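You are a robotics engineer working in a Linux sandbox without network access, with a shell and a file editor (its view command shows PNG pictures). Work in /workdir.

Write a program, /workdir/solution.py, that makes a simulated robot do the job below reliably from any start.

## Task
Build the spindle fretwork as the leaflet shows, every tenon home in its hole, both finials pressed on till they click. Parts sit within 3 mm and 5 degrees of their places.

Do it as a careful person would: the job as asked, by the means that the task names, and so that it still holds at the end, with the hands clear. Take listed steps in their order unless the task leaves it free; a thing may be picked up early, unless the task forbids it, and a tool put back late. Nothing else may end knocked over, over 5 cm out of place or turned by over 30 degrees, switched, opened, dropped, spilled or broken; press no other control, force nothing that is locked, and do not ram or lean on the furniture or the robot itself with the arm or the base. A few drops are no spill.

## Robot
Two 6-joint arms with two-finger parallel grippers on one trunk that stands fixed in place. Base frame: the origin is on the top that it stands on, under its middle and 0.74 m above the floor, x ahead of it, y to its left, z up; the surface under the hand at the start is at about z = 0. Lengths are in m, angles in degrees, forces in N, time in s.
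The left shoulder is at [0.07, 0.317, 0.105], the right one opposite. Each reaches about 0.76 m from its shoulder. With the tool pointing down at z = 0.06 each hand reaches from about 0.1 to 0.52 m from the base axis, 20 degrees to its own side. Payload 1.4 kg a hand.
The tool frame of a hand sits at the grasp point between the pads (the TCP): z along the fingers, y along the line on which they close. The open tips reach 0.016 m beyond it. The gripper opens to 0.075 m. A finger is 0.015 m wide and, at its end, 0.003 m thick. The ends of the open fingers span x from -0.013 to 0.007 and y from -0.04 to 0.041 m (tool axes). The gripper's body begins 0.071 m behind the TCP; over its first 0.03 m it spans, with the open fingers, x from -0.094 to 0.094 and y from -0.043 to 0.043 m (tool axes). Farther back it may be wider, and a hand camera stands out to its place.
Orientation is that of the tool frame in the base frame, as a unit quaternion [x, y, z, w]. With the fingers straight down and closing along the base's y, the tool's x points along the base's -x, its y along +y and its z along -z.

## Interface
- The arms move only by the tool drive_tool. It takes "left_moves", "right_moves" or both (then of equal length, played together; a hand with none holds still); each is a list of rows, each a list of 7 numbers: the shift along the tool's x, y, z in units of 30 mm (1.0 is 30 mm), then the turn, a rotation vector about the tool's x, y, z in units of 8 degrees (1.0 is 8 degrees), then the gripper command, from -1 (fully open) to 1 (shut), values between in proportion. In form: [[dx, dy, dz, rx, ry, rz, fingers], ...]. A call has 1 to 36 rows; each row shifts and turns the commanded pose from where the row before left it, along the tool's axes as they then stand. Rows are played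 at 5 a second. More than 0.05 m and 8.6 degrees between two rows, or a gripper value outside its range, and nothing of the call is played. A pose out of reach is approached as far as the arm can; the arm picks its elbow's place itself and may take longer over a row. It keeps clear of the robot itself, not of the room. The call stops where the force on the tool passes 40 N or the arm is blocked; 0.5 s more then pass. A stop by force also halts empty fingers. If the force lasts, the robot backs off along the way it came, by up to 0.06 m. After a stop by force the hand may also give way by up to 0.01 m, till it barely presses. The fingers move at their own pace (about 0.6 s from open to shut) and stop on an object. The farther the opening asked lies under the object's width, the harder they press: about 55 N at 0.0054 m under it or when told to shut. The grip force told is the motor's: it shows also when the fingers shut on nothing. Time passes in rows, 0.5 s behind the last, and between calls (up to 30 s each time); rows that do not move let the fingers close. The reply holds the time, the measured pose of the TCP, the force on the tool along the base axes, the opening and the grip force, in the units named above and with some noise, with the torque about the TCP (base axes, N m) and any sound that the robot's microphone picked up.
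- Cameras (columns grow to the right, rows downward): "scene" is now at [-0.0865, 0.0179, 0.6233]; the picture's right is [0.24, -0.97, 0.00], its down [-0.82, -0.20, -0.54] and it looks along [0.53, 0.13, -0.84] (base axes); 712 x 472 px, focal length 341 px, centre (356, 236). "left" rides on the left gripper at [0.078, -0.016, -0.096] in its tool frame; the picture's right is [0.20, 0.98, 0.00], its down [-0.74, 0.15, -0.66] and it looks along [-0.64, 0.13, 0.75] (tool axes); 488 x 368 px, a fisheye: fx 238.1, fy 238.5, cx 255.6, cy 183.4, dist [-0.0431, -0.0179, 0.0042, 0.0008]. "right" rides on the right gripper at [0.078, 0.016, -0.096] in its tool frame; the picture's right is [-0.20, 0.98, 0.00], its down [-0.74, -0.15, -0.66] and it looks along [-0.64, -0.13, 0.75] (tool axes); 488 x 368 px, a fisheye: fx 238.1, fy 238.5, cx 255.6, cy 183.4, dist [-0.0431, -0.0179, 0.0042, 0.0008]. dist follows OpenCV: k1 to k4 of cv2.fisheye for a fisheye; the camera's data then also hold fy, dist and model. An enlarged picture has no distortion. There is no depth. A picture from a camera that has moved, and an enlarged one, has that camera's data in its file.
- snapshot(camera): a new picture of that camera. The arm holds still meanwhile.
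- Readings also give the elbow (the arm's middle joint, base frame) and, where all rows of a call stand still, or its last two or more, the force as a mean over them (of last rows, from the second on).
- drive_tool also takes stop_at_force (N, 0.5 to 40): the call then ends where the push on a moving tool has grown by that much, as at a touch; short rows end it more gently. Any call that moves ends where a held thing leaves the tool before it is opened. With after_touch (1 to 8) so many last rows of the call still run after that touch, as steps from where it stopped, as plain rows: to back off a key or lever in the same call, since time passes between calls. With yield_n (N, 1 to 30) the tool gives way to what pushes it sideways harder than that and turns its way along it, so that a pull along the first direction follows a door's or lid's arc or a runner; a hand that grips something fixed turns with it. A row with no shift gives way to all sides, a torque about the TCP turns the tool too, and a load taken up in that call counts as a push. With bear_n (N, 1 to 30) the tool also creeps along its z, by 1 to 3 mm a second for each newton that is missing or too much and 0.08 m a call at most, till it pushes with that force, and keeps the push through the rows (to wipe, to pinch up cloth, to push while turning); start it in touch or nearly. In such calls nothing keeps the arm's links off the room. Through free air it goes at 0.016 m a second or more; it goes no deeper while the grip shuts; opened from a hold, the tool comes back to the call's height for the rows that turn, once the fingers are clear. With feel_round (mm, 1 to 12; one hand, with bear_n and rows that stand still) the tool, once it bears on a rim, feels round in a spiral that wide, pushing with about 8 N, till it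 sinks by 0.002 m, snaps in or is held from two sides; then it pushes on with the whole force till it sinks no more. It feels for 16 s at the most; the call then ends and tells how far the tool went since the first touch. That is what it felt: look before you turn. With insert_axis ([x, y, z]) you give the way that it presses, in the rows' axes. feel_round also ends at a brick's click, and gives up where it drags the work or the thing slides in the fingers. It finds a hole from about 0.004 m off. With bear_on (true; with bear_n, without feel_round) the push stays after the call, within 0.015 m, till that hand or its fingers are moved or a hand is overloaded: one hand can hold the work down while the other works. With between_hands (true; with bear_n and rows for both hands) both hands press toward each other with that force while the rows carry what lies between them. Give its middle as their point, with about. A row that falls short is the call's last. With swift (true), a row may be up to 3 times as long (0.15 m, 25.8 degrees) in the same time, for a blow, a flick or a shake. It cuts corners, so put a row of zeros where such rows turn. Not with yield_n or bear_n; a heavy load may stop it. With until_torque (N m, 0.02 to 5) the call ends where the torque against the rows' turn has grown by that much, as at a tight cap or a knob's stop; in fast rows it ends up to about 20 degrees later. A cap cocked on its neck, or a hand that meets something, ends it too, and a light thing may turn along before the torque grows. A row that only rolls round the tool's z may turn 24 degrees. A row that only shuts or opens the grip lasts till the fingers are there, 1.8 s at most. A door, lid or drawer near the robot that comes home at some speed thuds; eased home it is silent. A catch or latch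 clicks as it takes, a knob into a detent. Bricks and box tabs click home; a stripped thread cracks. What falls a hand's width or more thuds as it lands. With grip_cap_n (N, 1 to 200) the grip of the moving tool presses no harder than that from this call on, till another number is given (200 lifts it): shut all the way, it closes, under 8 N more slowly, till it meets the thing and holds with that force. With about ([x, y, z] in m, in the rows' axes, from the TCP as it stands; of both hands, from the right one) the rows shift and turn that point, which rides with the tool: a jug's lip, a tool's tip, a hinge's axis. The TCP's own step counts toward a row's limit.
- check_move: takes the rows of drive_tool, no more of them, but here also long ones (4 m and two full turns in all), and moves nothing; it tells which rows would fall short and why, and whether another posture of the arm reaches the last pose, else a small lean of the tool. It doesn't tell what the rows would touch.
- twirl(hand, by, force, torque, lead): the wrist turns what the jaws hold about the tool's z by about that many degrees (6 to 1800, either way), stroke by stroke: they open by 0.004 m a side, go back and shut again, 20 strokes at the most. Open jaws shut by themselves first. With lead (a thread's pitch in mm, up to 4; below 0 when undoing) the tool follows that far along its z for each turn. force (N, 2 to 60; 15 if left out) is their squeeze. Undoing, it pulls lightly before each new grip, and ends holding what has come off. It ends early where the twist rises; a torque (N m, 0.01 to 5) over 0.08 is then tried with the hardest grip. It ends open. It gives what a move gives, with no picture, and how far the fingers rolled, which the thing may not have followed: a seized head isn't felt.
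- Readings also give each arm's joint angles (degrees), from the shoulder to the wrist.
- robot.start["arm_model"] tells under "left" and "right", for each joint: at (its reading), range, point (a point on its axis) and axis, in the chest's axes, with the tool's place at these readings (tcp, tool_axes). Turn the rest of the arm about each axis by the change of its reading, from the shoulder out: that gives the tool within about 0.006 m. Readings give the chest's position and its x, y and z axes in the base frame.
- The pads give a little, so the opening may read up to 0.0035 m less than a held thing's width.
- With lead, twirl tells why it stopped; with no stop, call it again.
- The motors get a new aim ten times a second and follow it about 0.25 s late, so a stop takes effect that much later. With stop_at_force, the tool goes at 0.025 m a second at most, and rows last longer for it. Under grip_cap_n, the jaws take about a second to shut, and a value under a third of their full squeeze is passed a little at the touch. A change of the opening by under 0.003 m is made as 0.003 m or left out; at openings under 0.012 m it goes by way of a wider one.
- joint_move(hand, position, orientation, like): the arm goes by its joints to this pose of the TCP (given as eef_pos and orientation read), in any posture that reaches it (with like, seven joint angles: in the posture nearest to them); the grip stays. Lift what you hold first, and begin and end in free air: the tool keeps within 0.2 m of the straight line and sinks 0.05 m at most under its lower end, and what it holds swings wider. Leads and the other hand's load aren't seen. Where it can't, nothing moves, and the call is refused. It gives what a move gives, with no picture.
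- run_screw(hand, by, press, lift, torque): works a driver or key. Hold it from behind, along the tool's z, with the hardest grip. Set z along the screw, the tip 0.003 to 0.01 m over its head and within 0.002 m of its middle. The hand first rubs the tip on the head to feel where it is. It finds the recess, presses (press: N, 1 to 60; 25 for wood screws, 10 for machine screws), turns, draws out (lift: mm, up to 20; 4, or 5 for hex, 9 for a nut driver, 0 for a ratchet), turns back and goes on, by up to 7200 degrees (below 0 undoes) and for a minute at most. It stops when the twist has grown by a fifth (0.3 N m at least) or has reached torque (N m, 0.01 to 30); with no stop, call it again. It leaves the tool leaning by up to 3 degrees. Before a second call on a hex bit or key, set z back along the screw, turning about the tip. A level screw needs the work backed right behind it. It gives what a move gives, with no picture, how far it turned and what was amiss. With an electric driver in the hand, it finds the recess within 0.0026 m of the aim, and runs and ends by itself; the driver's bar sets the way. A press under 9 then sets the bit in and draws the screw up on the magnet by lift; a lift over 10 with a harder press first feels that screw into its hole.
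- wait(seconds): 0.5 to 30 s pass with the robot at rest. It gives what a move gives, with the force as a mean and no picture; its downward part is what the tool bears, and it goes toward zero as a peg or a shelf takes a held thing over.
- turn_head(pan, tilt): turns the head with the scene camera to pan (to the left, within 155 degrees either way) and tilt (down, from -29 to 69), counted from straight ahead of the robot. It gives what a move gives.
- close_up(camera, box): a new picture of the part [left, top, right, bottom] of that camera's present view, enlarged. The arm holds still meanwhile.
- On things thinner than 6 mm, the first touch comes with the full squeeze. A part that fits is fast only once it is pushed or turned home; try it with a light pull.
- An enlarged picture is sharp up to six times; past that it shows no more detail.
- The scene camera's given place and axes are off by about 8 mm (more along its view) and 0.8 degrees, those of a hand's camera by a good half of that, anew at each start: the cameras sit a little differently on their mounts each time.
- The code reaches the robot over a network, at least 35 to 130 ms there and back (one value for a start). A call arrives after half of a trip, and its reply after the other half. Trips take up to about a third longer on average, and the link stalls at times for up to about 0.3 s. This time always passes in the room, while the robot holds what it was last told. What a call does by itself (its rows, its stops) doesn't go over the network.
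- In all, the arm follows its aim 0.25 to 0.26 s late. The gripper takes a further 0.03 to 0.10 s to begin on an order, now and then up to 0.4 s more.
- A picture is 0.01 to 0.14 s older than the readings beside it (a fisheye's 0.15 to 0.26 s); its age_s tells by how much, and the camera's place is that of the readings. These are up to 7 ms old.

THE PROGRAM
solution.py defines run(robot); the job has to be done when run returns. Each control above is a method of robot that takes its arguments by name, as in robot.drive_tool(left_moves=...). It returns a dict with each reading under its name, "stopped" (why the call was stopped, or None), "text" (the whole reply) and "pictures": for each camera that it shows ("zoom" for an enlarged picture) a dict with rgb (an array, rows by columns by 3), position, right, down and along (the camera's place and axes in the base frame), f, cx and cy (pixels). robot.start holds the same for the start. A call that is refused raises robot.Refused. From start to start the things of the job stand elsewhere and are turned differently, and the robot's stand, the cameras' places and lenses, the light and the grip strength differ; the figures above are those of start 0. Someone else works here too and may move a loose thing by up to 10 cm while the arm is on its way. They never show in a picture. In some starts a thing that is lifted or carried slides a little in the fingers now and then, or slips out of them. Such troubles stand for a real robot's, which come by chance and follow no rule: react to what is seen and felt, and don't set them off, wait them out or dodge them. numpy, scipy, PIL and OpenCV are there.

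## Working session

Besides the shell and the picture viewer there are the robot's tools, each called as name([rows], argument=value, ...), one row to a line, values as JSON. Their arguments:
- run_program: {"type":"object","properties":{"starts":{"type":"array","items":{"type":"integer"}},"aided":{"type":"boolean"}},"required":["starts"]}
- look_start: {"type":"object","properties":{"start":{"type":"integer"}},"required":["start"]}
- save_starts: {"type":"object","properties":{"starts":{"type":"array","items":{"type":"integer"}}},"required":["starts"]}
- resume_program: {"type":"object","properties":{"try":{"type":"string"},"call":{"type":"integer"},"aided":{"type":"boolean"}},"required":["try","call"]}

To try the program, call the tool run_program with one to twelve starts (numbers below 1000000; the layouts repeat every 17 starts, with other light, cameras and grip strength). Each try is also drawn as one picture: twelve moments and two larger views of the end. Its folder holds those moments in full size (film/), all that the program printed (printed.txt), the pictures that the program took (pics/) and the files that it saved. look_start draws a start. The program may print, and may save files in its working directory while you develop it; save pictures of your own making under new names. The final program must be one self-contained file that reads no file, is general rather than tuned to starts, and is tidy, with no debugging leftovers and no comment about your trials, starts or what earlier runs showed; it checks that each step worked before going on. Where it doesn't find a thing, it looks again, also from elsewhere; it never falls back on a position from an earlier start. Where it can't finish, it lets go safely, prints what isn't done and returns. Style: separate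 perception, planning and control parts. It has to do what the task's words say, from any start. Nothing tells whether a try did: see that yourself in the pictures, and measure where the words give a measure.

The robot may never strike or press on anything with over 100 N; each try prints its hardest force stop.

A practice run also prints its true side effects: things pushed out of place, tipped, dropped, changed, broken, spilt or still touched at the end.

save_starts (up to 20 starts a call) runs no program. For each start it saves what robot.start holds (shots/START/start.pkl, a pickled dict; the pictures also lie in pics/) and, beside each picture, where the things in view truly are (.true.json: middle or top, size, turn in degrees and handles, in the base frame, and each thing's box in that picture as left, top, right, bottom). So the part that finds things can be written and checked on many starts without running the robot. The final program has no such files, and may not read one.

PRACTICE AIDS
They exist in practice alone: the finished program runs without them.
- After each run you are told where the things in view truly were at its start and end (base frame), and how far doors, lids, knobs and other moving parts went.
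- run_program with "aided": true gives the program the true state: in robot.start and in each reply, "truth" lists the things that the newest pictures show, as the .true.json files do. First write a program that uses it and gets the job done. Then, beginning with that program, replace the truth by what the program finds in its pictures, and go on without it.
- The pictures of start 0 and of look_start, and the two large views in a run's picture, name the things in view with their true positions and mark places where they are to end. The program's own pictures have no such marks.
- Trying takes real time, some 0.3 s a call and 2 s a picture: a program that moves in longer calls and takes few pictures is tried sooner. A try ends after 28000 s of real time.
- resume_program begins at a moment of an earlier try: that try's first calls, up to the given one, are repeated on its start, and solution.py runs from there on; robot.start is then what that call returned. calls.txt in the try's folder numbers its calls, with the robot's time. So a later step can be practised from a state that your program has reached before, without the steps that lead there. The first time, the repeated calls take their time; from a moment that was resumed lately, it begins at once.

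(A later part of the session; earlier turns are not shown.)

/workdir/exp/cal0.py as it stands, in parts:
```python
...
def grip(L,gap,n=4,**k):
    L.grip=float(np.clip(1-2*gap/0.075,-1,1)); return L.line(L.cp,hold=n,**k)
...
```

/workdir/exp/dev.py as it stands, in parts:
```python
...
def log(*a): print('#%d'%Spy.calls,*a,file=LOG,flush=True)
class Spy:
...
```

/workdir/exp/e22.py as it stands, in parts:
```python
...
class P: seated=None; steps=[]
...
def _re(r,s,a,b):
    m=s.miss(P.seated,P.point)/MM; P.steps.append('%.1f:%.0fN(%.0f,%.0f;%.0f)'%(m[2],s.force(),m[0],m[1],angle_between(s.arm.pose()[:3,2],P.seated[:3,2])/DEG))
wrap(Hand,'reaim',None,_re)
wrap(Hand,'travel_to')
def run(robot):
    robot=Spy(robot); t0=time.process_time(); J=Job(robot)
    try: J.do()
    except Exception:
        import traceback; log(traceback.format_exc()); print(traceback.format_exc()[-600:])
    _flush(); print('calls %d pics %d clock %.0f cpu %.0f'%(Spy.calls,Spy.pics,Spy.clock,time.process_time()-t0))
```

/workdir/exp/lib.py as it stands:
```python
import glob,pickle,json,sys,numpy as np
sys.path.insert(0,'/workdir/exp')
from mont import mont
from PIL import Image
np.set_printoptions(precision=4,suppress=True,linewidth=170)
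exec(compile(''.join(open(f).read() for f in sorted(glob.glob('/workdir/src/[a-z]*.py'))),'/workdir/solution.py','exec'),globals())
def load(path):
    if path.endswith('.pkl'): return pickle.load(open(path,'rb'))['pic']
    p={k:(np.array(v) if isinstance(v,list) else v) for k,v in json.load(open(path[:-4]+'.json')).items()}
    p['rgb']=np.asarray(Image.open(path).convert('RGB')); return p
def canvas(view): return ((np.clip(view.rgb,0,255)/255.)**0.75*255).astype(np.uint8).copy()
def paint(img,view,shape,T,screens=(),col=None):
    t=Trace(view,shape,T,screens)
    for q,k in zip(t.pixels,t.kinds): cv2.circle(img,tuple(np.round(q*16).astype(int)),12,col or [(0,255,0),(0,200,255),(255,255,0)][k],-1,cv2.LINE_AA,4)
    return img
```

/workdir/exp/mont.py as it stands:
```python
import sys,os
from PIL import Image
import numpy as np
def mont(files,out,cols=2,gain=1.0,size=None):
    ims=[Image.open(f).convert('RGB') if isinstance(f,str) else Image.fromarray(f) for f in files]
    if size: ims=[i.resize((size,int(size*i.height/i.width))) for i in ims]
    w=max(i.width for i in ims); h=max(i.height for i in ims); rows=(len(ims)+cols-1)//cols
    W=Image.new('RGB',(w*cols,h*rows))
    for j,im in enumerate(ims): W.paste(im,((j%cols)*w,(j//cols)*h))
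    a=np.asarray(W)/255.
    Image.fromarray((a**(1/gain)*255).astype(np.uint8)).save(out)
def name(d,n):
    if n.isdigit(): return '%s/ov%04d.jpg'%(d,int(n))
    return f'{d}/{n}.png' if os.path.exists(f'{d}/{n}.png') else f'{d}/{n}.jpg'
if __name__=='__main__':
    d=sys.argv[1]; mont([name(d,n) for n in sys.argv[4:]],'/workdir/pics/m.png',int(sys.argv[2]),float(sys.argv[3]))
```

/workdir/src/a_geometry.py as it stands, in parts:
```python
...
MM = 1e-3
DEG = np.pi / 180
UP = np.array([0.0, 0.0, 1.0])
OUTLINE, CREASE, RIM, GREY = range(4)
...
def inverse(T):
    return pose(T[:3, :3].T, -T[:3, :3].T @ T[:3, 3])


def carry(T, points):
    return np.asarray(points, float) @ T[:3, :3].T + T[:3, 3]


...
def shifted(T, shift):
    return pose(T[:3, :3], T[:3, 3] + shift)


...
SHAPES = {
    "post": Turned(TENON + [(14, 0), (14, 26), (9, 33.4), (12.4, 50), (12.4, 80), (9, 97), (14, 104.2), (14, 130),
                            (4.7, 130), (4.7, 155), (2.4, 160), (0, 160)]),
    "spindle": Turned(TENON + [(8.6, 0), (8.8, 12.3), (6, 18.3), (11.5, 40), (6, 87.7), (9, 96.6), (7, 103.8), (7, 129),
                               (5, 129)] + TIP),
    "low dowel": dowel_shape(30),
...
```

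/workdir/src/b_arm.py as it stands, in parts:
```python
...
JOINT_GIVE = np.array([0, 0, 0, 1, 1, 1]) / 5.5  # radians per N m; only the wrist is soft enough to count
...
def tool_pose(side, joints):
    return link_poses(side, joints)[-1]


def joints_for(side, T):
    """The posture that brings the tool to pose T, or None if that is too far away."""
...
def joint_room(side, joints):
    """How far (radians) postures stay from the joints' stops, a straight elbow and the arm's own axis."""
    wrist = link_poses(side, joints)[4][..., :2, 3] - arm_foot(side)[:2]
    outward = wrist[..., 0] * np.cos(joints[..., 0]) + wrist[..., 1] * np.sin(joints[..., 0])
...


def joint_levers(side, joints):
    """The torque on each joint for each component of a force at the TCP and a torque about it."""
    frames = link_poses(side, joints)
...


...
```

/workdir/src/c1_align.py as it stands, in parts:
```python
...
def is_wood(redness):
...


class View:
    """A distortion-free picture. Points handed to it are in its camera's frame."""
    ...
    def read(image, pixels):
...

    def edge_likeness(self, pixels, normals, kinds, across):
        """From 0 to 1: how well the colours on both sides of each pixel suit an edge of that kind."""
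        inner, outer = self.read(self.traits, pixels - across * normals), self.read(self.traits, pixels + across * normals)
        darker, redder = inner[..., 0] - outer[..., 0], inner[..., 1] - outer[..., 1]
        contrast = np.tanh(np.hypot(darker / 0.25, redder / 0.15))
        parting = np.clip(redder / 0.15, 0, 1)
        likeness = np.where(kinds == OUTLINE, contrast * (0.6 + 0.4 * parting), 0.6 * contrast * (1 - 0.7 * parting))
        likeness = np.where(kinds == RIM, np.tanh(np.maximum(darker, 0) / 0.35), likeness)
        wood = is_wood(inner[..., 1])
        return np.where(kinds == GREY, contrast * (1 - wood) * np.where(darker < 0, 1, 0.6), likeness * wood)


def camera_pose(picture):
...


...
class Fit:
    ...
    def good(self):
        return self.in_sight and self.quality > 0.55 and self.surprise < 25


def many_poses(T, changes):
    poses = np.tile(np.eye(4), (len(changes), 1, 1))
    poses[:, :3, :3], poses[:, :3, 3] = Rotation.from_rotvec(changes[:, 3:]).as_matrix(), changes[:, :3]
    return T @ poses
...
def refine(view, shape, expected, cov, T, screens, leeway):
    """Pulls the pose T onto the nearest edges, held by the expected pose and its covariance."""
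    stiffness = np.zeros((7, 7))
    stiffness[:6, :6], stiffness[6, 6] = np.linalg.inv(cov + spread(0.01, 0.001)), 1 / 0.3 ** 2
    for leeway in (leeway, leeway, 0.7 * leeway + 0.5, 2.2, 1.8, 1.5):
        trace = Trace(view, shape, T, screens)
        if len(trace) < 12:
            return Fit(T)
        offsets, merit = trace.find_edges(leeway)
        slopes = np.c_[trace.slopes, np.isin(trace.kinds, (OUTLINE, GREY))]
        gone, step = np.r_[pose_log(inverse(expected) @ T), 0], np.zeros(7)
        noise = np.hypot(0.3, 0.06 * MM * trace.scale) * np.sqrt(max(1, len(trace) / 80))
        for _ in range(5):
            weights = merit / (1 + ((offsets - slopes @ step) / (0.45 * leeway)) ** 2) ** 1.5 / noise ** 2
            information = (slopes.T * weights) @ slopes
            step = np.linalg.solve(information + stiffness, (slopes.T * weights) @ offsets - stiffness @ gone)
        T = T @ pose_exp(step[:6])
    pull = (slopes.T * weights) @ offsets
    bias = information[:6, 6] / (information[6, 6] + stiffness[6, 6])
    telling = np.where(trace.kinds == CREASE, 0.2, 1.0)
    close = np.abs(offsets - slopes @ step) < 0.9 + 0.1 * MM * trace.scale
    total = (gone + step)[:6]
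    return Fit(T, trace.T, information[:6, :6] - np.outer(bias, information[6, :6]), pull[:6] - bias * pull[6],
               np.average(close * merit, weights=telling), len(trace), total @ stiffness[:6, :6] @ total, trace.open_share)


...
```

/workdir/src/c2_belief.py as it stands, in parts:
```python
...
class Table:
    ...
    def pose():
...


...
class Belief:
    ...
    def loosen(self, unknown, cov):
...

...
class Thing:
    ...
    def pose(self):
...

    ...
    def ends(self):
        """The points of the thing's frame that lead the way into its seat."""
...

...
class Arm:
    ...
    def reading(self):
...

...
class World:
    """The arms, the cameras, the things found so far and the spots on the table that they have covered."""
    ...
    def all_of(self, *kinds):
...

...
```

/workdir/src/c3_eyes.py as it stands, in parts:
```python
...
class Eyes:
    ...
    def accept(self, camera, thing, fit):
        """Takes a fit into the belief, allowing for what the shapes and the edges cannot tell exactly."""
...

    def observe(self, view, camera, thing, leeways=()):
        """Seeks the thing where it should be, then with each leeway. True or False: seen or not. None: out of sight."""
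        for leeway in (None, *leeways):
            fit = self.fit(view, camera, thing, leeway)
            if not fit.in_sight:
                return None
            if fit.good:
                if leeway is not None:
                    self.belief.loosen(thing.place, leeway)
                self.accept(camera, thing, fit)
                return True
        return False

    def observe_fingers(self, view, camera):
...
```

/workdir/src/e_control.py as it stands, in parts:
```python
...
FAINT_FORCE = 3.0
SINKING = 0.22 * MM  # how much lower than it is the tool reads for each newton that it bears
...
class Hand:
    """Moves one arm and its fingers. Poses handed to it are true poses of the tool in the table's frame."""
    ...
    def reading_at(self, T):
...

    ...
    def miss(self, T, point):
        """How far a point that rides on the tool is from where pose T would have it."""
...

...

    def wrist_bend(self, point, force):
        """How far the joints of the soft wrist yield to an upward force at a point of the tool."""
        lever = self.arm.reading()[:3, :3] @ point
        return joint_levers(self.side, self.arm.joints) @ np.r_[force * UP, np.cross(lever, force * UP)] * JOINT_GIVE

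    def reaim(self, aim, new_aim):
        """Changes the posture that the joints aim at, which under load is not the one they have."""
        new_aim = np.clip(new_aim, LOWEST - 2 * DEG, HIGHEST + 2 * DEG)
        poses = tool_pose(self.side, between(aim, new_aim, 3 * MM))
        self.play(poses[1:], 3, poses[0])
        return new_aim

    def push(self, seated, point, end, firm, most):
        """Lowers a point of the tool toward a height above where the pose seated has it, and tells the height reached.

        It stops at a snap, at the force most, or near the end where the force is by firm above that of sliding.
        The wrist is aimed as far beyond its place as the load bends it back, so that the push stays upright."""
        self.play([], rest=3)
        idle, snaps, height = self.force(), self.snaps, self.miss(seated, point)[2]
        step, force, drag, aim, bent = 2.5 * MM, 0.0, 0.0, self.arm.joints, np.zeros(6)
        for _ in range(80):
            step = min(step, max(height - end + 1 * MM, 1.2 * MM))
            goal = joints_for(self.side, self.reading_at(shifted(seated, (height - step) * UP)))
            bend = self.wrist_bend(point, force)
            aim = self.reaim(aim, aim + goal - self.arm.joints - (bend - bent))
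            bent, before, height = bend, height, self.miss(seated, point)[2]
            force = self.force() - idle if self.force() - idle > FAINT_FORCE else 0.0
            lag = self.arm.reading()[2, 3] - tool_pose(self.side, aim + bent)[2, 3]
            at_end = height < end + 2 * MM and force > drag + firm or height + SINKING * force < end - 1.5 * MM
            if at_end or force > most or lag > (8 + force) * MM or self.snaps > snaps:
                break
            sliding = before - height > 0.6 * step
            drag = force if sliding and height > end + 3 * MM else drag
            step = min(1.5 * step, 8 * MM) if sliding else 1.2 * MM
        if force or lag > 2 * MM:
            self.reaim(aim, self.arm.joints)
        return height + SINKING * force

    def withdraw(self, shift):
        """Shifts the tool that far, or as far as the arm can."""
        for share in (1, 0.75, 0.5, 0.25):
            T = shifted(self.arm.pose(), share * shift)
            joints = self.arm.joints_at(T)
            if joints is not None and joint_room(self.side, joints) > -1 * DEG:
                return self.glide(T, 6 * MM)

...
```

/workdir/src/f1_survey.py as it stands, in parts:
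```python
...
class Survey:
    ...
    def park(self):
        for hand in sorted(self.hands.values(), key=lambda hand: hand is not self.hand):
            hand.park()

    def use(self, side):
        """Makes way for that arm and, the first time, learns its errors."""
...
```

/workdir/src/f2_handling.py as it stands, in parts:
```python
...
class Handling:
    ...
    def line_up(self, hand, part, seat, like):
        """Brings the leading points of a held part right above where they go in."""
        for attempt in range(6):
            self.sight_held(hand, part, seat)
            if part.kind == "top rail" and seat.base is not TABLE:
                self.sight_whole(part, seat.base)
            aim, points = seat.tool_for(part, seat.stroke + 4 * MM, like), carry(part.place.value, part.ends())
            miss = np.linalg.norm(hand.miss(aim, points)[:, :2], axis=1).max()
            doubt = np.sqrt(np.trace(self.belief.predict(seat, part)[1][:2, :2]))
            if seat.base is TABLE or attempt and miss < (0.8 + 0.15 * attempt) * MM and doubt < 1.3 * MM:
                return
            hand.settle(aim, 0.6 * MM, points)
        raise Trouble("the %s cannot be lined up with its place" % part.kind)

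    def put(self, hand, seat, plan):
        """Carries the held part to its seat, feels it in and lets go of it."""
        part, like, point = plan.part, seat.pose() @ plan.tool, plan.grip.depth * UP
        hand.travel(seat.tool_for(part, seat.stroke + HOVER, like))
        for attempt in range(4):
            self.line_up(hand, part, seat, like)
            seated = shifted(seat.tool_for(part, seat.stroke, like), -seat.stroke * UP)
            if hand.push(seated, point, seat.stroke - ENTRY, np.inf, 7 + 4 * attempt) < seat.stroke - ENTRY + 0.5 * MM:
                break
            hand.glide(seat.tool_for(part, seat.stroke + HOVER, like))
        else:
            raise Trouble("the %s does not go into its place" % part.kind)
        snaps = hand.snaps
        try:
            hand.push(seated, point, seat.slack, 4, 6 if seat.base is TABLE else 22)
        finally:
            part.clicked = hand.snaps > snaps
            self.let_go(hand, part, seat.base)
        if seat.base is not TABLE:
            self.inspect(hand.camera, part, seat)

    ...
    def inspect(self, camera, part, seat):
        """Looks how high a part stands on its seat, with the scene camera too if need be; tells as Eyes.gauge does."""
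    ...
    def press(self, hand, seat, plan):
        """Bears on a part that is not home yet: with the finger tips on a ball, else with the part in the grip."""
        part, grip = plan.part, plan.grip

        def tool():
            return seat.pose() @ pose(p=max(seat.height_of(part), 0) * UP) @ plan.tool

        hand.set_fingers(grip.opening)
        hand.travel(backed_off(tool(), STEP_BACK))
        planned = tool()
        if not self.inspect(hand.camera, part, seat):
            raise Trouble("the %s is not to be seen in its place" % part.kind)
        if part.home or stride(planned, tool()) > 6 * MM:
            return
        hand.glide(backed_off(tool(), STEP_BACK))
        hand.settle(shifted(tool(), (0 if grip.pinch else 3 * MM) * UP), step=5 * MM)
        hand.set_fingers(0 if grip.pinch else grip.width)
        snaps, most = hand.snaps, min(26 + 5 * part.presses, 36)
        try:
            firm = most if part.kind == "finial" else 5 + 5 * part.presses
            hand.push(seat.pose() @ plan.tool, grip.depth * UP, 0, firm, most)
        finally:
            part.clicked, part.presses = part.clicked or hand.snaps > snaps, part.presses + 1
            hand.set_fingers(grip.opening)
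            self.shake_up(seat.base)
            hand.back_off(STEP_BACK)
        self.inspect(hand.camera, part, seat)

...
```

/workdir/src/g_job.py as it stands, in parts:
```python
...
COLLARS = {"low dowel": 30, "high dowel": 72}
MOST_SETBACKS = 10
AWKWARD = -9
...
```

```bash
cd /workdir; cat > exp/raw.py <<'E'
import glob,os
def raw(d,n):
    ov=sorted(int(os.path.basename(f)[2:6]) for f in glob.glob(d+'/ov*.jpg')); z=sorted(glob.glob(d+'/pics/*_zoom.png'),key=lambda f:int(os.path.basename(f).split('_')[0]))
    return z[ov.index(n)]
E
python3 - <<'E'
import cv2,numpy as np,glob,sys
sys.path.insert(0,'/workdir/exp')
from raw import raw
out=[]
for s,n in ((0,521),(0,523),(0,497),(4,317),(4,408),(4,524)):
    f=raw(f'/workdir/runs/022_start{s}',n)
    im=cv2.GaussianBlur(cv2.imread(f)[...,::-1].astype(np.float32),(0,0),.9)
    w=(2*im[...,0]-im[...,1]-im[...,2])/(im.sum(-1)+12)
    print(f,im.shape,np.median(w))
    out.append(cv2.applyColorMap(np.clip((w+.1)/.4*255,0,255).astype(np.uint8),cv2.COLORMAP_JET))
cv2.imwrite('/workdir/pics/m.png',cv2.resize(np.vstack([np.hstack(out[:3]),np.hstack(out[3:])]),None,fx=.7,fy=.7))
E
```

```text
/workdir/runs/022_start0/pics/573_zoom.png (488, 488, 3) 0.080655485
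/workdir/runs/022_start0/pics/575_zoom.png (488, 488, 3) 0.08257185
/workdir/runs/022_start0/pics/548_zoom.png (488, 488, 3) 0.08172445
/workdir/runs/022_start4/pics/360_zoom.png (488, 488, 3) 0.115997136
/workdir/runs/022_start4/pics/456_zoom.png (488, 488, 3) 0.10971459
/workdir/runs/022_start4/pics/577_zoom.png (488, 488, 3) 0.21052289
```

View /workdir/pics/m.png

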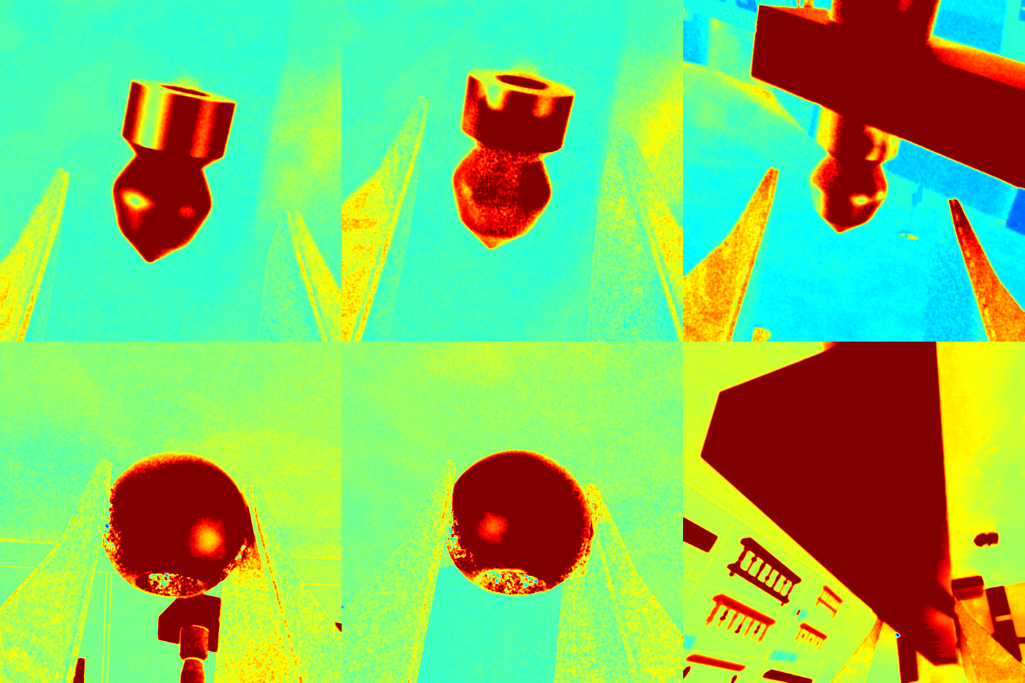

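```bash
cd /workdir; sed -n '572,600p' runs/022_start4/calls.txt | cut -c1-260; python3 - <<'E'
import json,sys
sys.path.insert(0,'/workdir/exp')
from lib import *
from raw import raw
st=pickle.load(open('/workdir/shots/4/start.pkl','rb')); w=World(st); c=w.cameras['right']
for n in (512,518,524,530,535,541):
    p=load(raw('/workdir/runs/022_start4',n)); T=camera_pose(p)@inverse(c.told); j=joints_for('right',T); print(n,T[:3,3]/MM,j/DEG,joint_room('right',j)/DEG)
E
```

```text
512 [304.7105 117.2244 213.8266] [ 56.6105  36.9505  37.0823  75.9345 -15.0655 -24.9701] 4.541139488308878
518 [305.7513 122.7752 209.672 ] [ 56.8604  37.6516  37.0821  74.8748 -14.9538 -24.4079] 4.5410575465829375
524 [307.584  122.7617 210.3277] [ 56.7491  38.1188  36.1072  75.3285 -14.8073 -24.6577] 4.053620373630458
530 [307.507  122.0581 210.5712] [ 56.6853  37.6427  36.9155  74.9077 -14.9012 -24.7304] 4.457758942949484
535 [307.8175 121.5326 210.8627] [ 56.6343  37.1041  37.8492  74.304  -14.8659 -24.7462] 4.924575705858364
541 [307.8986 121.3105 210.7523] [ 56.6533  37.3685  37.3484  74.6852 -14.7042 -24.5755] 4.674190076258581
```

```bash
cd /workdir; wc -l runs/022_start4/calls.txt; sed -n '510,548p' runs/022_start4/calls.txt | cut -c1-200; cat runs/022_start4/printed.txt | head -5
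```

```text
562 runs/022_start4/calls.txt
510 859.8 s close_up
511 863.9 s drive_tool
512 864.0 s close_up
513 864.2 s close_up
514 865.5 s drive_tool
515 866.6 s drive_tool
516 867.6 s drive_tool
517 868.6 s drive_tool
518 868.8 s close_up
519 869.0 s close_up
520 870.3 s drive_tool
521 871.4 s drive_tool
522 872.4 s drive_tool
523 873.4 s drive_tool
524 873.5 s close_up
525 873.7 s close_up
526 875.0 s drive_tool
527 876.0 s drive_tool
528 877.1 s drive_tool
529 878.1 s drive_tool
530 878.2 s close_up
531 878.4 s close_up
532 879.7 s drive_tool
533 880.7 s drive_tool
534 881.7 s drive_tool
535 881.9 s close_up
536 882.0 s close_up
537 883.4 s drive_tool
538 884.4 s drive_tool
539 885.4 s drive_tool
540 886.5 s drive_tool
541 886.6 s close_up
542 886.8 s close_up
543 888.1 s drive_tool
544 889.1 s drive_tool
545 890.2 s drive_tool
546 891.6 s drive_tool
547 915.8 s drive_tool
548 916.0 s close_up
Setback: the ball is not in the fingers as it should be.
Setback: the ball is not in the fingers as it should be.
Setback: the top rail cannot be lined up with its place.
Setback: no free way for the right arm.
Setback: no free way for the right arm.
```

```bash
cd /workdir
python3 - <<'E'
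def sub(p,a,b,n=1):
    s=open(p).read(); assert s.count(a)>=1,(p,a); open(p,'w').write(s.replace(a,b))
sub('src/c1_align.py','''        inner, outer = self.read(self.traits, pixels - across * normals), self.read(self.traits, pixels + across * normals)
''','''        inner, outer, deep = (self.read(self.traits, pixels + k * across * normals) for k in (-1, 1, -2.5))
''')
sub('src/c1_align.py','''        wood = is_wood(inner[..., 1])
        return np.where(kinds == GREY, contrast * (1 - wood) * np.where(darker < 0, 1, 0.6), likeness * wood)
''','''        # Colour washes out at the very edge of a dark part and is lost in deep shadow.
        wood, black = is_wood(inner[..., 1]), np.clip((np.log(40) - inner[..., 0]) / 0.5, 0, 1)
        may_be_wood = np.maximum(wood, 0.75 * np.maximum(is_wood(deep[..., 1]), black))
        return np.where(kinds == GREY, contrast * (1 - wood) * np.where(darker < 0, 1, 0.6), likeness * may_be_wood)
''')
sub('src/c1_align.py','''    telling = np.where(trace.kinds == CREASE, 0.2, 1.0)
''','''    telling = np.where((trace.kinds == CREASE) | (trace.kinds == RIM) & isinstance(shape, Turned), 0.2, 1.0)
''')
sub('src/c3_eyes.py','''        for leeway in (None, *leeways):
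            fit = self.fit(view, camera, thing, leeway)
            if not fit.in_sight:
                return None
            if fit.good:
                if leeway is not None:
                    self.belief.loosen(thing.place, leeway)
                self.accept(camera, thing, fit)
                return True
        return False
''','''        fits = []
        for leeway in (None, *leeways):
            fits.append(self.fit(view, camera, thing, leeway))
            if not fits[-1].in_sight:
                return None
            if fits[-1].good:
                if leeway is not None:
                    self.belief.loosen(thing.place, leeway)
                self.accept(camera, thing, fits[-1])
                return True
        if fits[0].fair and leeways and fits[0].quality > max(fit.quality for fit in fits) - 0.05:
            self.accept(camera, thing, fits[0])
            return True
        return False
''')
sub('src/c1_align.py','''        return self.in_sight and self.quality > 0.55 and self.surprise < 25
''','''        return self.in_sight and self.quality > 0.55 and self.surprise < 25

    @property
    def fair(self):
        return self.in_sight and self.quality > 0.42 and self.surprise < 12
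''')
s=open('src/e_control.py').read()
a=s.index('    def wrist_bend'); b=s.index('    def reaim')
s=s[:a]+'''    def wrist_bend(self, point):
        """How far the joints of the soft wrist yield to each newton of upward force at a point of the tool."""
        lever = self.arm.reading()[:3, :3] @ point
        return joint_levers(self.side, self.arm.joints) @ np.r_[UP, np.cross(lever, UP)] * JOINT_GIVE

'''+s[b:]
a=s.index('    def push'); b=s.index('    def withdraw')
s=s[:a]+'''    def push(self, seated, points, end, firm, most):
        """Lowers points of the tool toward a height above where the pose seated has them, and tells the height reached.

        It stops at a snap, at the force most, or near the end where the force is by firm above that of sliding.
        The wrist is aimed as far beyond its place as the load bends it back, so that the push stays upright."""
        self.play([], rest=3)
        idle, snaps, height = self.force(), self.snaps, self.miss(seated, points)[:, 2].max()
        step, force, drag, aim = 2.5 * MM, 0.0, 0.0, self.arm.joints
        for _ in range(80):
            step = min(step, max(height - end + 1 * MM, 1.2 * MM))
            goal = joints_for(self.side, self.reading_at(shifted(seated, (height - step) * UP)))
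            bend = self.wrist_bend(np.mean(points, axis=0))
            braced = max((self.arm.joints - aim) @ bend / (bend @ bend + 1e-9), 0)
            aim = self.reaim(aim, aim + goal - self.arm.joints - 0.7 * bend * max(force - FAINT_FORCE - braced, 0))
            before, height = height, self.miss(seated, points)[:, 2].max()
            force = self.force() - idle if self.force() - idle > FAINT_FORCE else 0.0
            lag = self.arm.reading()[2, 3] - tool_pose(self.side, aim + bend * force)[2, 3]
            at_end = height < end + 2 * MM and force > drag + firm or height + SINKING * force < end - 1.5 * MM
            if at_end or force > most or lag > (10 + force) * MM or self.snaps > snaps:
                break
            sliding = before - height > 0.6 * step
            drag = force if sliding and height > end + 3 * MM else drag
            step = min(1.5 * step, 8 * MM) if sliding else 1.2 * MM
        if force or lag > 2 * MM:
            self.reaim(aim, self.arm.joints)
        return height + SINKING * force

'''+s[b:]
open('src/e_control.py','w').write(s)
sub('src/f2_handling.py','''        part, like, point = plan.part, seat.pose() @ plan.tool, plan.grip.depth * UP
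''','''        part, like = plan.part, seat.pose() @ plan.tool
''')
sub('src/f2_handling.py','''-seat.stroke * UP)
            if hand.push(seated, point, seat''','''-seat.stroke * UP)
            points = carry(part.place.value, part.ends()) if part.kind == "top rail" else [plan.grip.depth * UP]
            if hand.push(seated, points, seat''')
sub('src/f2_handling.py','hand.push(seated, point, seat.slack','hand.push(seated, points, seat.slack')
sub('src/f2_handling.py','plan.tool, grip.depth * UP, 0, firm','plan.tool, [grip.depth * UP], 0, firm')
sub('src/f2_handling.py','''attempt and miss < (0.8 + 0.15 * attempt) * MM and doubt < 1.3 * MM''','''attempt and max(miss, doubt - 0.5 * MM) < (0.6 + 0.35 * attempt) * MM''')
sub('src/f1_survey.py','''            hand.park()

    def use''','''            if not self.world.all_of("top rail") or self.world.all_of("top rail")[0].parent is not hand.arm:
                hand.park()

    def use''')
sub('exp/e22.py',"m=s.miss(P.seated,P.point)/MM;","m=s.miss(P.seated,P.point)/MM; m=m[m[:,2].argmax()];")
E
cat >> exp/dev.py <<'E'
# ---- recorder ----
REC={'fits':[],'joints':[]}
_align=align
def _desc(sh):
    for k,v in SHAPES.items():
        if v is sh: return k
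    return ('cloud',sh.balls.astype(np.float32)) if isinstance(sh,Cloud) else ('hull',sh.corners.astype(np.float32))
def align(view,shape,expected,cov,screens=()):
    f=_align(view,shape,expected,cov,screens)
    if f.in_sight:
        import inspect; who=[fr.function for fr in inspect.stack(0)[1:7]]
        if 'find_loose' not in who or f.merit>.6:
            REC['fits'].append(dict(call=Spy.calls,pic=Spy.pics,kind=_desc(shape),expected=expected,cov=cov,screens=[(_desc(s),T) for s,T in screens if not isinstance(s,Cloud) or len(REC['fits'])<0],T=f.T,q=f.quality,s=f.surprise,who=who,balance=getattr(view,'bal',None)))
    return f
_vi=View.__init__
def _vinit(s,p,b): _vi(s,p,b); s.bal=b
View.__init__=_vinit
_play=Hand.play
def play(s,readings,rest=1,start=None,**o):
    if not hasattr(s,'cmd'): s.cmd=s.arm.reading()
    if len(readings): s.cmd=s.cmd@inverse(s.arm.reading() if start is None else start)@readings[-1]
    _play(s,readings,rest,start,**o)
    import inspect
    REC['joints'].append((Spy.calls,s.side,joints_for(s.side,s.cmd),s.arm.joints,s.force(),len(readings),rest,[fr.function for fr in inspect.stack(0)[1:4]],joints_for(s.side,readings[-1]) if len(readings) else None))
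Hand.play=play
def save_rec(): pickle.dump(REC,open('rec.pkl','wb'))
E
sed -i "s/    _flush(); print('calls/    _flush(); save_rec(); print('calls/" exp/e22.py
sed -i 's/^MOST_SETBACKS = 10/MOST_SETBACKS = 10/' src/g_job.py
sed -i "s/^def run(robot):/MOST_SETBACKS=4\ndef run(robot):/" exp/e22.py
sh exp/mk.sh e22
```

```text
(no output)
```

run_program(starts=[3,4,9,15], aided=true)

```text
start 3: the program ran to its end; ended at 1219 s after 702 calls; force stops 1, the hardest at 41 N; side effects: none; picture: runs/023_start3/film.png
truly, at the start (base frame, m): wide bottom rail middle [0.254, 0.268, 0.012], turned -92.0 degrees; dark end post middle [0.19, 0.525, 0.097], turned -87.0 degrees; low collar dowel middle [0.215, -0.02, 0.088], turned -88.0 degrees; turned spindle middle [0.322, 0.531, 0.088], turned -87.0 degrees; high collar dowel middle [0.347, -0.016, 0.088], turned -88.0 degrees; turned spindle middle [0.281, -0.018, 0.088], turned -88.0 degrees; low collar dowel middle [0.124, 0.521, 0.088], turned -87.0 degrees; dark end post middle [0.256, 0.528, 0.097], turned -87.0 degrees; drilled ball middle [0.328, 0.182, 0.013], turned -20.0 degrees; drilled ball middle [0.33, 0.394, 0.013], turned -102.0 degrees; drilled ball middle [0.124, -0.014, 0.013], turned -95.0 degrees; narrow top rail middle [0.39, 0.24, 0.009], turned -90.0 degrees; acorn finial middle [0.153, 0.204, 0.012], turned 153.0 degrees; acorn finial middle [0.453, -0.11, 0.012], turned -42.0 degrees; yellow twenty five amp breaker middle [0.33, -0.28, 0.033], turned -90.0 degrees; brass ground bar middle [0.415, -0.23, 0.008], turned -90.0 degrees
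truly, at the end (base frame, m): wide bottom rail middle [0.256, 0.27, 0.012], turned -91.0 degrees; dark end post middle [0.258, 0.418, 0.095], turned -135.0 degrees; low collar dowel middle [0.255, 0.168, 0.086], turned -46.0 degrees; turned spindle middle [0.255, 0.218, 0.086], turned -158.0 degrees; high collar dowel middle [0.255, 0.265, 0.086], turned -79.0 degrees; turned spindle middle [0.257, 0.32, 0.086], turned -17.0 degrees; low collar dowel middle [0.257, 0.37, 0.086], turned -106.0 degrees; dark end post middle [0.256, 0.118, 0.095], turned -165.0 degrees; drilled ball middle [0.257, 0.369, 0.067], turned 4.0 degrees; drilled ball middle [0.255, 0.263, 0.109], turned 170.0 degrees; drilled ball middle [0.256, 0.168, 0.067], turned -94.0 degrees; narrow top rail middle [0.258, 0.265, 0.176], turned -90.0 degrees; acorn finial middle [0.153, 0.204, 0.012], turned 153.0 degrees; acorn finial middle [0.453, -0.11, 0.012], turned -42.0 degrees; drilled offcut middle [0.223, 0.526, 0.013], turned -87.0 degrees; subpanel enclosure middle [0.245, -0.49, 0.033], turned -90.0 degrees
truly, parts that move: lift crank wheel turns from 0 (shut) to 2880 (open) degrees: -0 at the start, -0 to -0 on the way, -0 at the end
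Setback: the left arm was stopped: stopped in row 10 (left hand): the force on the tool passed its limit at 41 N (the readings are from after the stop); the commanded pose is now the measured one.
Setback: the top rail is not to be seen in its place.
Setback: the top rail is not to be seen in its place.
Setback: no arm can press the low dowel home.
Not done: the low dowel at hole 2, the top rail at hole 4, the finial at hole 1, the finial at hole 7
calls 702 pics 170 clock 1198 cpu 163

start 4: the program ran to its end; ended at 1179 s after 706 calls; force stops 0; side effects: fret finial1 is still touched; picture: runs/023_start4/film.png
truly, at the start (base frame, m): wide bottom rail middle [0.311, 0.192, 0.012], turned -92.0 degrees; dark end post middle [0.312, 0.473, 0.097], turned -95.0 degrees; low collar dowel middle [0.246, -0.078, 0.088], turned -87.0 degrees; turned spindle middle [0.443, 0.461, 0.088], turned -95.0 degrees; high collar dowel middle [0.378, -0.072, 0.088], turned -87.0 degrees; turned spindle middle [0.312, -0.075, 0.088], turned -87.0 degrees; low collar dowel middle [0.246, 0.479, 0.088], turned -95.0 degrees; dark end post middle [0.377, 0.467, 0.097], turned -95.0 degrees; drilled ball middle [0.217, 0.099, 0.013], turned -97.0 degrees; drilled ball middle [0.497, 0.18, 0.013], turned -175.0 degrees; drilled ball middle [0.058, 0.108, 0.013], turned 59.0 degrees; narrow top rail middle [0.4, 0.225, 0.009], turned 93.0 degrees; acorn finial middle [0.22, 0.313, 0.012], turned -13.0 degrees; acorn finial middle [0.467, 0.008, 0.012], turned -124.0 degrees; red twenty amp breaker middle [0.38, -0.275, 0.033], turned -90.0 degrees; yellow twenty five amp breaker middle [0.38, -0.33, 0.033], turned -90.0 degrees
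truly, at the end (base frame, m): wide bottom rail middle [0.312, 0.192, 0.012], turned -93.0 degrees; dark end post middle [0.303, 0.042, 0.095], turned 178.0 degrees; low collar dowel middle [0.318, 0.291, 0.086], turned -50.0 degrees; turned spindle middle [0.309, 0.142, 0.086], turned -153.0 degrees; high collar dowel middle [0.312, 0.192, 0.086], turned -63.0 degrees; turned spindle middle [0.315, 0.242, 0.086], turned -50.0 degrees; low collar dowel middle [0.305, 0.092, 0.086], turned -173.0 degrees; dark end post middle [0.321, 0.342, 0.095], turned -112.0 degrees; drilled ball middle [0.305, 0.092, 0.067], turned -109.0 degrees; drilled ball middle [0.312, 0.192, 0.109], turned 168.0 degrees; drilled ball middle [0.318, 0.291, 0.067], turned -164.0 degrees; narrow top rail middle [0.312, 0.192, 0.163], turned 86.0 degrees; acorn finial middle [0.303, 0.042, 0.193], turned 144.0 degrees; acorn finial middle [0.324, 0.345, 0.232], turned -123.0 degrees; drilled offcut middle [0.345, 0.471, 0.013], turned -95.0 degrees; fretwork leaflet middle [0.639, 0.235, 0.133], turned -86.0 degrees
truly, parts that move: lift crank wheel turns from 0 (shut) to 2880 (open) degrees: -0 at the start, -0 to -0 on the way, -0 at the end
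Setback: the finial is not in the fingers as it should be.
Setback: no free way for the right arm.
Setback: no free way for the right arm.
Setback: no free way for the right arm.
While winding up: there is no place to put the finial.
Not done: the finial at hole 7
calls 706 pics 138 clock 1179 cpu 98

start 9: the program ran to its end; ended at 903 s after 474 calls; force stops 0; side effects: none; picture: runs/023_start9/film.png
truly, at the start (base frame, m): wide bottom rail middle [0.334, 0.309, 0.012], turned -83.0 degrees; dark end post middle [0.322, 0.548, 0.097], turned -94.0 degrees; low collar dowel middle [0.258, 0.04, 0.088], turned -90.0 degrees; turned spindle middle [0.454, 0.539, 0.088], turned -94.0 degrees; high collar dowel middle [0.39, 0.04, 0.088], turned -90.0 degrees; turned spindle middle [0.324, 0.04, 0.088], turned -90.0 degrees; low collar dowel middle [0.257, 0.553, 0.088], turned -94.0 degrees; dark end post middle [0.388, 0.544, 0.097], turned -94.0 degrees; drilled ball middle [0.107, 0.478, 0.013], turned 76.0 degrees; drilled ball middle [0.222, 0.121, 0.013], turned -8.0 degrees; drilled ball middle [0.178, -0.053, 0.013], turned -54.0 degrees; narrow top rail middle [0.46, 0.27, 0.009], turned -88.0 degrees; acorn finial middle [0.211, 0.195, 0.012], turned 33.0 degrees; acorn finial middle [0.452, -0.04, 0.012], turned 93.0 degrees; yellow twenty five amp breaker middle [0.38, -0.23, 0.033], turned -90.0 degrees; red twenty amp breaker middle [0.38, -0.175, 0.033], turned -90.0 degrees
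truly, at the end (base frame, m): wide bottom rail middle [0.334, 0.309, 0.012], turned -83.0 degrees; dark end post middle [0.351, 0.16, 0.095], turned -163.0 degrees; low collar dowel middle [0.322, 0.408, 0.086], turned -24.0 degrees; turned spindle middle [0.328, 0.359, 0.086], turned -115.0 degrees; high collar dowel middle [0.334, 0.309, 0.086], turned -53.0 degrees; turned spindle middle [0.339, 0.259, 0.086], turned -59.0 degrees; low collar dowel middle [0.345, 0.21, 0.086], turned -154.0 degrees; dark end post middle [0.317, 0.458, 0.095], turned -104.0 degrees; drilled ball middle [0.107, 0.478, 0.013], turned 76.0 degrees; drilled ball middle [0.334, 0.309, 0.109], turned 41.0 degrees; drilled ball middle [0.346, 0.211, 0.067], turned 11.0 degrees; narrow top rail middle [0.46, 0.27, 0.009], turned -88.0 degrees; acorn finial middle [0.211, 0.195, 0.012], turned 33.0 degrees; acorn finial middle [0.452, -0.04, 0.012], turned 93.0 degrees; drilled offcut middle [0.357, 0.04, 0.013], turned -90.0 degrees; red twenty amp breaker middle [0.38, -0.12, 0.033], turned -90.0 degrees
Setback: no ball is to be found.
Setback: no free way for the right arm.
Setback: no free way for the right arm.
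Setback: no free way for the right arm.
While winding up: no free way for the right arm.
Not done: the ball at hole 6, the top rail at hole 4, the finial at hole 1, the finial at hole 7
calls 474 pics 149 clock 902 cpu 260

start 15: the program ran to its end; ended at 981 s after 613 calls; force stops 0; side effects: none; picture: runs/023_start15/film.png
truly, at the start (base frame, m): wide bottom rail middle [0.281, 0.192, 0.012], turned -91.0 degrees; dark end post middle [0.195, 0.472, 0.097], turned -91.0 degrees; low collar dowel middle [0.228, -0.066, 0.088], turned -89.0 degrees; turned spindle middle [0.327, 0.47, 0.088], turned -91.0 degrees; high collar dowel middle [0.36, -0.062, 0.088], turned -89.0 degrees; turned spindle middle [0.294, -0.064, 0.088], turned -89.0 degrees; low collar dowel middle [0.129, 0.473, 0.088], turned -91.0 degrees; dark end post middle [0.261, 0.471, 0.097], turned -91.0 degrees; drilled ball middle [0.137, 0.106, 0.013], turned 92.0 degrees; drilled ball middle [0.361, 0.27, 0.013], turned 145.0 degrees; drilled ball middle [0.136, 0.159, 0.013], turned -11.0 degrees; narrow top rail middle [0.455, 0.195, 0.009], turned 95.0 degrees; acorn finial middle [0.414, 0.464, 0.012], turned 149.0 degrees; acorn finial middle [0.141, 0.254, 0.012], turned 134.0 degrees; brass ground bar middle [0.415, -0.28, 0.008], turned -90.0 degrees; red twenty amp breaker middle [0.33, -0.275, 0.033], turned -90.0 degrees
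truly, at the end (base frame, m): wide bottom rail middle [0.281, 0.192, 0.012], turned -91.0 degrees; dark end post middle [0.282, 0.343, 0.095], turned -130.0 degrees; low collar dowel middle [0.279, 0.093, 0.086], turned -72.0 degrees; turned spindle middle [0.28, 0.142, 0.086], turned -162.0 degrees; high collar dowel middle [0.28, 0.192, 0.086], turned -67.0 degrees; turned spindle middle [0.281, 0.242, 0.086], turned -52.0 degrees; low collar dowel middle [0.281, 0.293, 0.086], turned -161.0 degrees; dark end post middle [0.279, 0.042, 0.095], turned -179.0 degrees; drilled ball middle [0.279, 0.092, 0.067], turned 66.0 degrees; drilled ball middle [0.281, 0.293, 0.067], turned 78.0 degrees; drilled ball middle [0.28, 0.192, 0.109], turned 70.0 degrees; narrow top rail middle [0.28, 0.193, 0.163], turned 90.0 degrees; acorn finial middle [0.279, 0.042, 0.193], turned 67.0 degrees; acorn finial middle [0.141, 0.254, 0.012], turned 134.0 degrees; lift crank wheel middle [0.03, 0.86, 0.277], turned to -0.0 degrees (shut 0.0, open 2880.0); drilled offcut middle [0.228, 0.472, 0.013], turned -91.0 degrees
truly, parts that move: lift crank wheel turns from 0 (shut) to 2880 (open) degrees: -0 at the start, -0 to -0 on the way, -0 at the end
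Setback: the left arm was stopped: stopped in row 7 (left hand): the held thing left the tool; the commanded pose is now the measured one.
Setback: no arm can bring a finial to its place.
Setback: no arm can bring a finial to its place.
Setback: no arm can bring a finial to its place.
Not done: the finial at hole 7
calls 613 pics 146 clock 968 cpu 97
```

```bash
cd /workdir; sed -n '/advance top rail/,$p' runs/023_start3/log.txt | grep -v "   fit\|   try\|judge scene [pslhb]" | cut -c1-600 | head -60;  grep "push end" runs/023_start3/log.txt | grep "1[0-9]N" | cut -c1-500 | head -8
```

```text
#501 == advance top rail 4 t=862
#501 pick left top rail tilt20 w40 merit -7.0 at [395.3 249.9   9. ]
#502 !! ['stops so far: 1, the hardest at 41 N']
#503 !! ['stops so far: 1, the hardest at 41 N']
#505 !! ['stops so far: 1, the hardest at 41 N']
#507 !! ['stops so far: 1, the hardest at 41 N']
#508 !! ['stops so far: 1, the hardest at 41 N']
#509 !! ['stops so far: 1, the hardest at 41 N']
#510 !! ['stops so far: 1, the hardest at 41 N']
#511 !! ['stops so far: 1, the hardest at 41 N']
#512 picked gap 39.7 off [ 0.5 -0.1 -0.4] axis 0.1
#512 == advance top rail 4 t=880
#512 put left top rail tilt20 w40 merit -1.8 at [396.8 249.2  17.8] -> [261.4 279.5 154. ]
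#513 !! ['stops so far: 1, the hardest at 41 N']
#514   over seat [-153.3   -1.1   39.9  146.7   -2.1   39.3] lean 0.1 doubt 2.5
#516 !! ['stops so far: 1, the hardest at 41 N']
#517 !! ['stops so far: 1, the hardest at 41 N']
#518   over seat [-150.    -0.5   33.4  150.    -0.1   33.4] lean 0.2 doubt 0.9
#520 !! ['stops so far: 1, the hardest at 41 N']
#521 !! ['stops so far: 1, the hardest at 41 N']
#522 !! ['stops so far: 1, the hardest at 41 N']
#523 !! ['stops so far: 1, the hardest at 41 N']
#524 !! ['stops so far: 1, the hardest at 41 N']
#525 !! ['stops so far: 1, the hardest at 41 N']
#526 !! ['stops so far: 1, the hardest at 41 N']
#527 !! ['stops so far: 1, the hardest at 41 N']
#528 !! ['stops so far: 1, the hardest at 41 N']
#528   push end 26.0 firm inf most 7 -> 23.7 | 33.1:-0N(0,0;0) 31.6:-1N(0,-0;0) 29.2:-1N(0,-0;0) 28.5:-1N(0,0;0) 27.3:-1N(1,-0;0) 26.2:-1N(-0,0;0) 24.6:-2N(-0,0;0) 23.7:-0N(-1,-1;0)
#529 !! ['stops so far: 1, the hardest at 41 N']
#530 !! ['stops so far: 1, the hardest at 41 N']
#531 !! ['stops so far: 1, the hardest at 41 N']
#532 !! ['stops so far: 1, the hardest at 41 N']
#533 !! ['stops so far: 1, the hardest at 41 N']
#534 !! ['stops so far: 1, the hardest at 41 N']
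#535 !! ['stops so far: 1, the hardest at 41 N']
#536 !! ['stops so far: 1, the hardest at 41 N']
#537 !! ['stops so far: 1, the hardest at 41 N']
#538 !! ['stops so far: 1, the hardest at 41 N']
#539 !! ['stops so far: 1, the hardest at 41 N']
#540 !! ['stops so far: 1, the hardest at 41 N']
#541 !! ['stops so far: 1, the hardest at 41 N']
#542 !! ['stops so far: 1, the hardest at 41 N']
#543 !! ['stops so far: 1, the hardest at 41 N']
#544 !! ['stops so far: 1, the hardest at 41 N']
#545 !! ['stops so far: 1, the hardest at 41 N']
#546 !! ['stops so far: 1, the hardest at 41 N']
#547 !! ['stops so far: 1, the hardest at 41 N']
#548 !! ['stops so far: 1, the hardest at 41 N']
#549 !! ['stops so far: 1, the hardest at 41 N']
#550 !! ['stops so far: 1, the hardest at 41 N']
#551 !! ['stops so far: 1, the hardest at 41 N']
#552 !! ['stops so far: 1, the hardest at 41 N']
#553 !! ['stops so far: 1, the hardest at 41 N']
#554 !! ['stops so far: 1, the hardest at 41 N']
#555 !! ['stops so far: 1, the hardest at 41 N']
#556 !! ['stops so far: 1, the hardest at 41 N']
#557 !! ['stops so far: 1, the hardest at 41 N']
#558 !! ['stops so far: 1, the hardest at 41 N']
#559 !! ['stops so far: 1, the hardest at 41 N']
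#560 !! ['stops so far: 1, the hardest at 41 N']
#300   push end 68.0 firm 4 most 22 -> 64.4 | 106.1:4N(1,-1;0) 106.0:6N(2,-1;0) 105.6:7N(1,-2;1) 105.2:11N(1,-1;0) 104.7:13N(-1,1;0) 102.1:14N(-7,6;2) 98.3:14N(-7,6;2) 93.1:14N(-5,5;2) 89.2:14N(-4,5;2) 80.8:15N(-7,6;1) 69.9:15N(-7,6;2) 65.1:15N(-7,5;2) 61.5:14N(-6,6;2) 62.5:3N(-2,3;1)
#326   push end 0.0 firm 5 most 26 -> -2.3 | 65.9:4N(2,-1;1) 65.2:5N(1,-0;1) 65.0:5N(0,-1;0) 64.6:7N(1,0;0) 63.5:11N(-1,-0;0) 60.1:15N(-7,7;2) 56.2:21N(-9,7;2) 27.9:-1N(-56,33;16) 20.6:1N(-5,1;1) 12.2:2N(-1,-1;0) 5.8:2N(0,-1;0) -0.9:1N(0,0;0) -2.3:2N(0,1;0)
#590   push end 0.0 firm 4 most 22 -> 4.1 | 20.5:-0N(-1,0;0) 18.4:-1N(0,-0;0) 17.5:-1N(1,-0;0) 16.8:-1N(-0,1;0) 14.6:-0N(-0,-0;0) 13.8:1N(-0,1;0) 15.0:2N(-1,2;1) 14.7:-1N(-1,1;0) 14.0:1N(-1,1;0) 12.8:3N(0,1;0) 11.1:4N(-0,1;0) 10.1:4N(0,-0;0) 8.6:4N(0,0;0) 7.1:4N(-0,0;1) 4.1:3N(-0,1;0) 2.9:7N(0,-1;0) 2.6:9N(-0,-4;1) 3.1:8N(-1,-8;3) 3.3:4N(-1,-9;3) 3.3:-0N(-0,-9;2) 3.8:1N(0,-3;1) 3.3:1N(0,-2;0) 2.7:2N(1,-0;0) 2.5:7N(-0,0;0) 2.4:5N(-1,-2;0) 2.4:10N(-0,-2;1) 3.2:10N(-2,-7;3) 3.3:5N(-2,-9;3) 3.4:4N(-
#636   push end 0.0 firm 5 most 26 -> 6.0 | 15.7:2N(-0,0;0) 14.5:2N(-0,-0;0) 13.2:1N(-0,-0;0) 10.3:2N(-0,0;0) 7.1:6N(0,0;0) 5.9:15N(0,-5;2) 3.9:15N(-1,-1;1) 2.6:20N(-2,2;0) 0.8:25N(-3,3;1) 6.4:8N(-0,-3;1)
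#658   push end 0.0 firm 10 most 31 -> 9.6 | 12.5:2N(0,-0;0) 9.7:3N(0,0;1) 7.8:16N(1,-3;1) 7.3:19N(-1,-1;0) 5.3:18N(-2,1;1) 3.5:23N(-3,3;0) 3.3:25N(-3,3;1) 2.7:32N(-3,3;1) 7.6:17N(0,-2;1)
#680   push end 0.0 firm 15 most 36 -> 9.5 | 12.0:2N(-0,-1;0) 8.5:4N(0,0;0) 6.7:17N(1,-3;1) 6.2:18N(-2,-1;1) 6.0:19N(-2,1;0) 4.6:20N(-2,2;1) 2.7:23N(-3,3;1) 2.0:32N(-3,4;1) 1.8:35N(-4,5;1) 6.5:17N(-0,-1;1)
```

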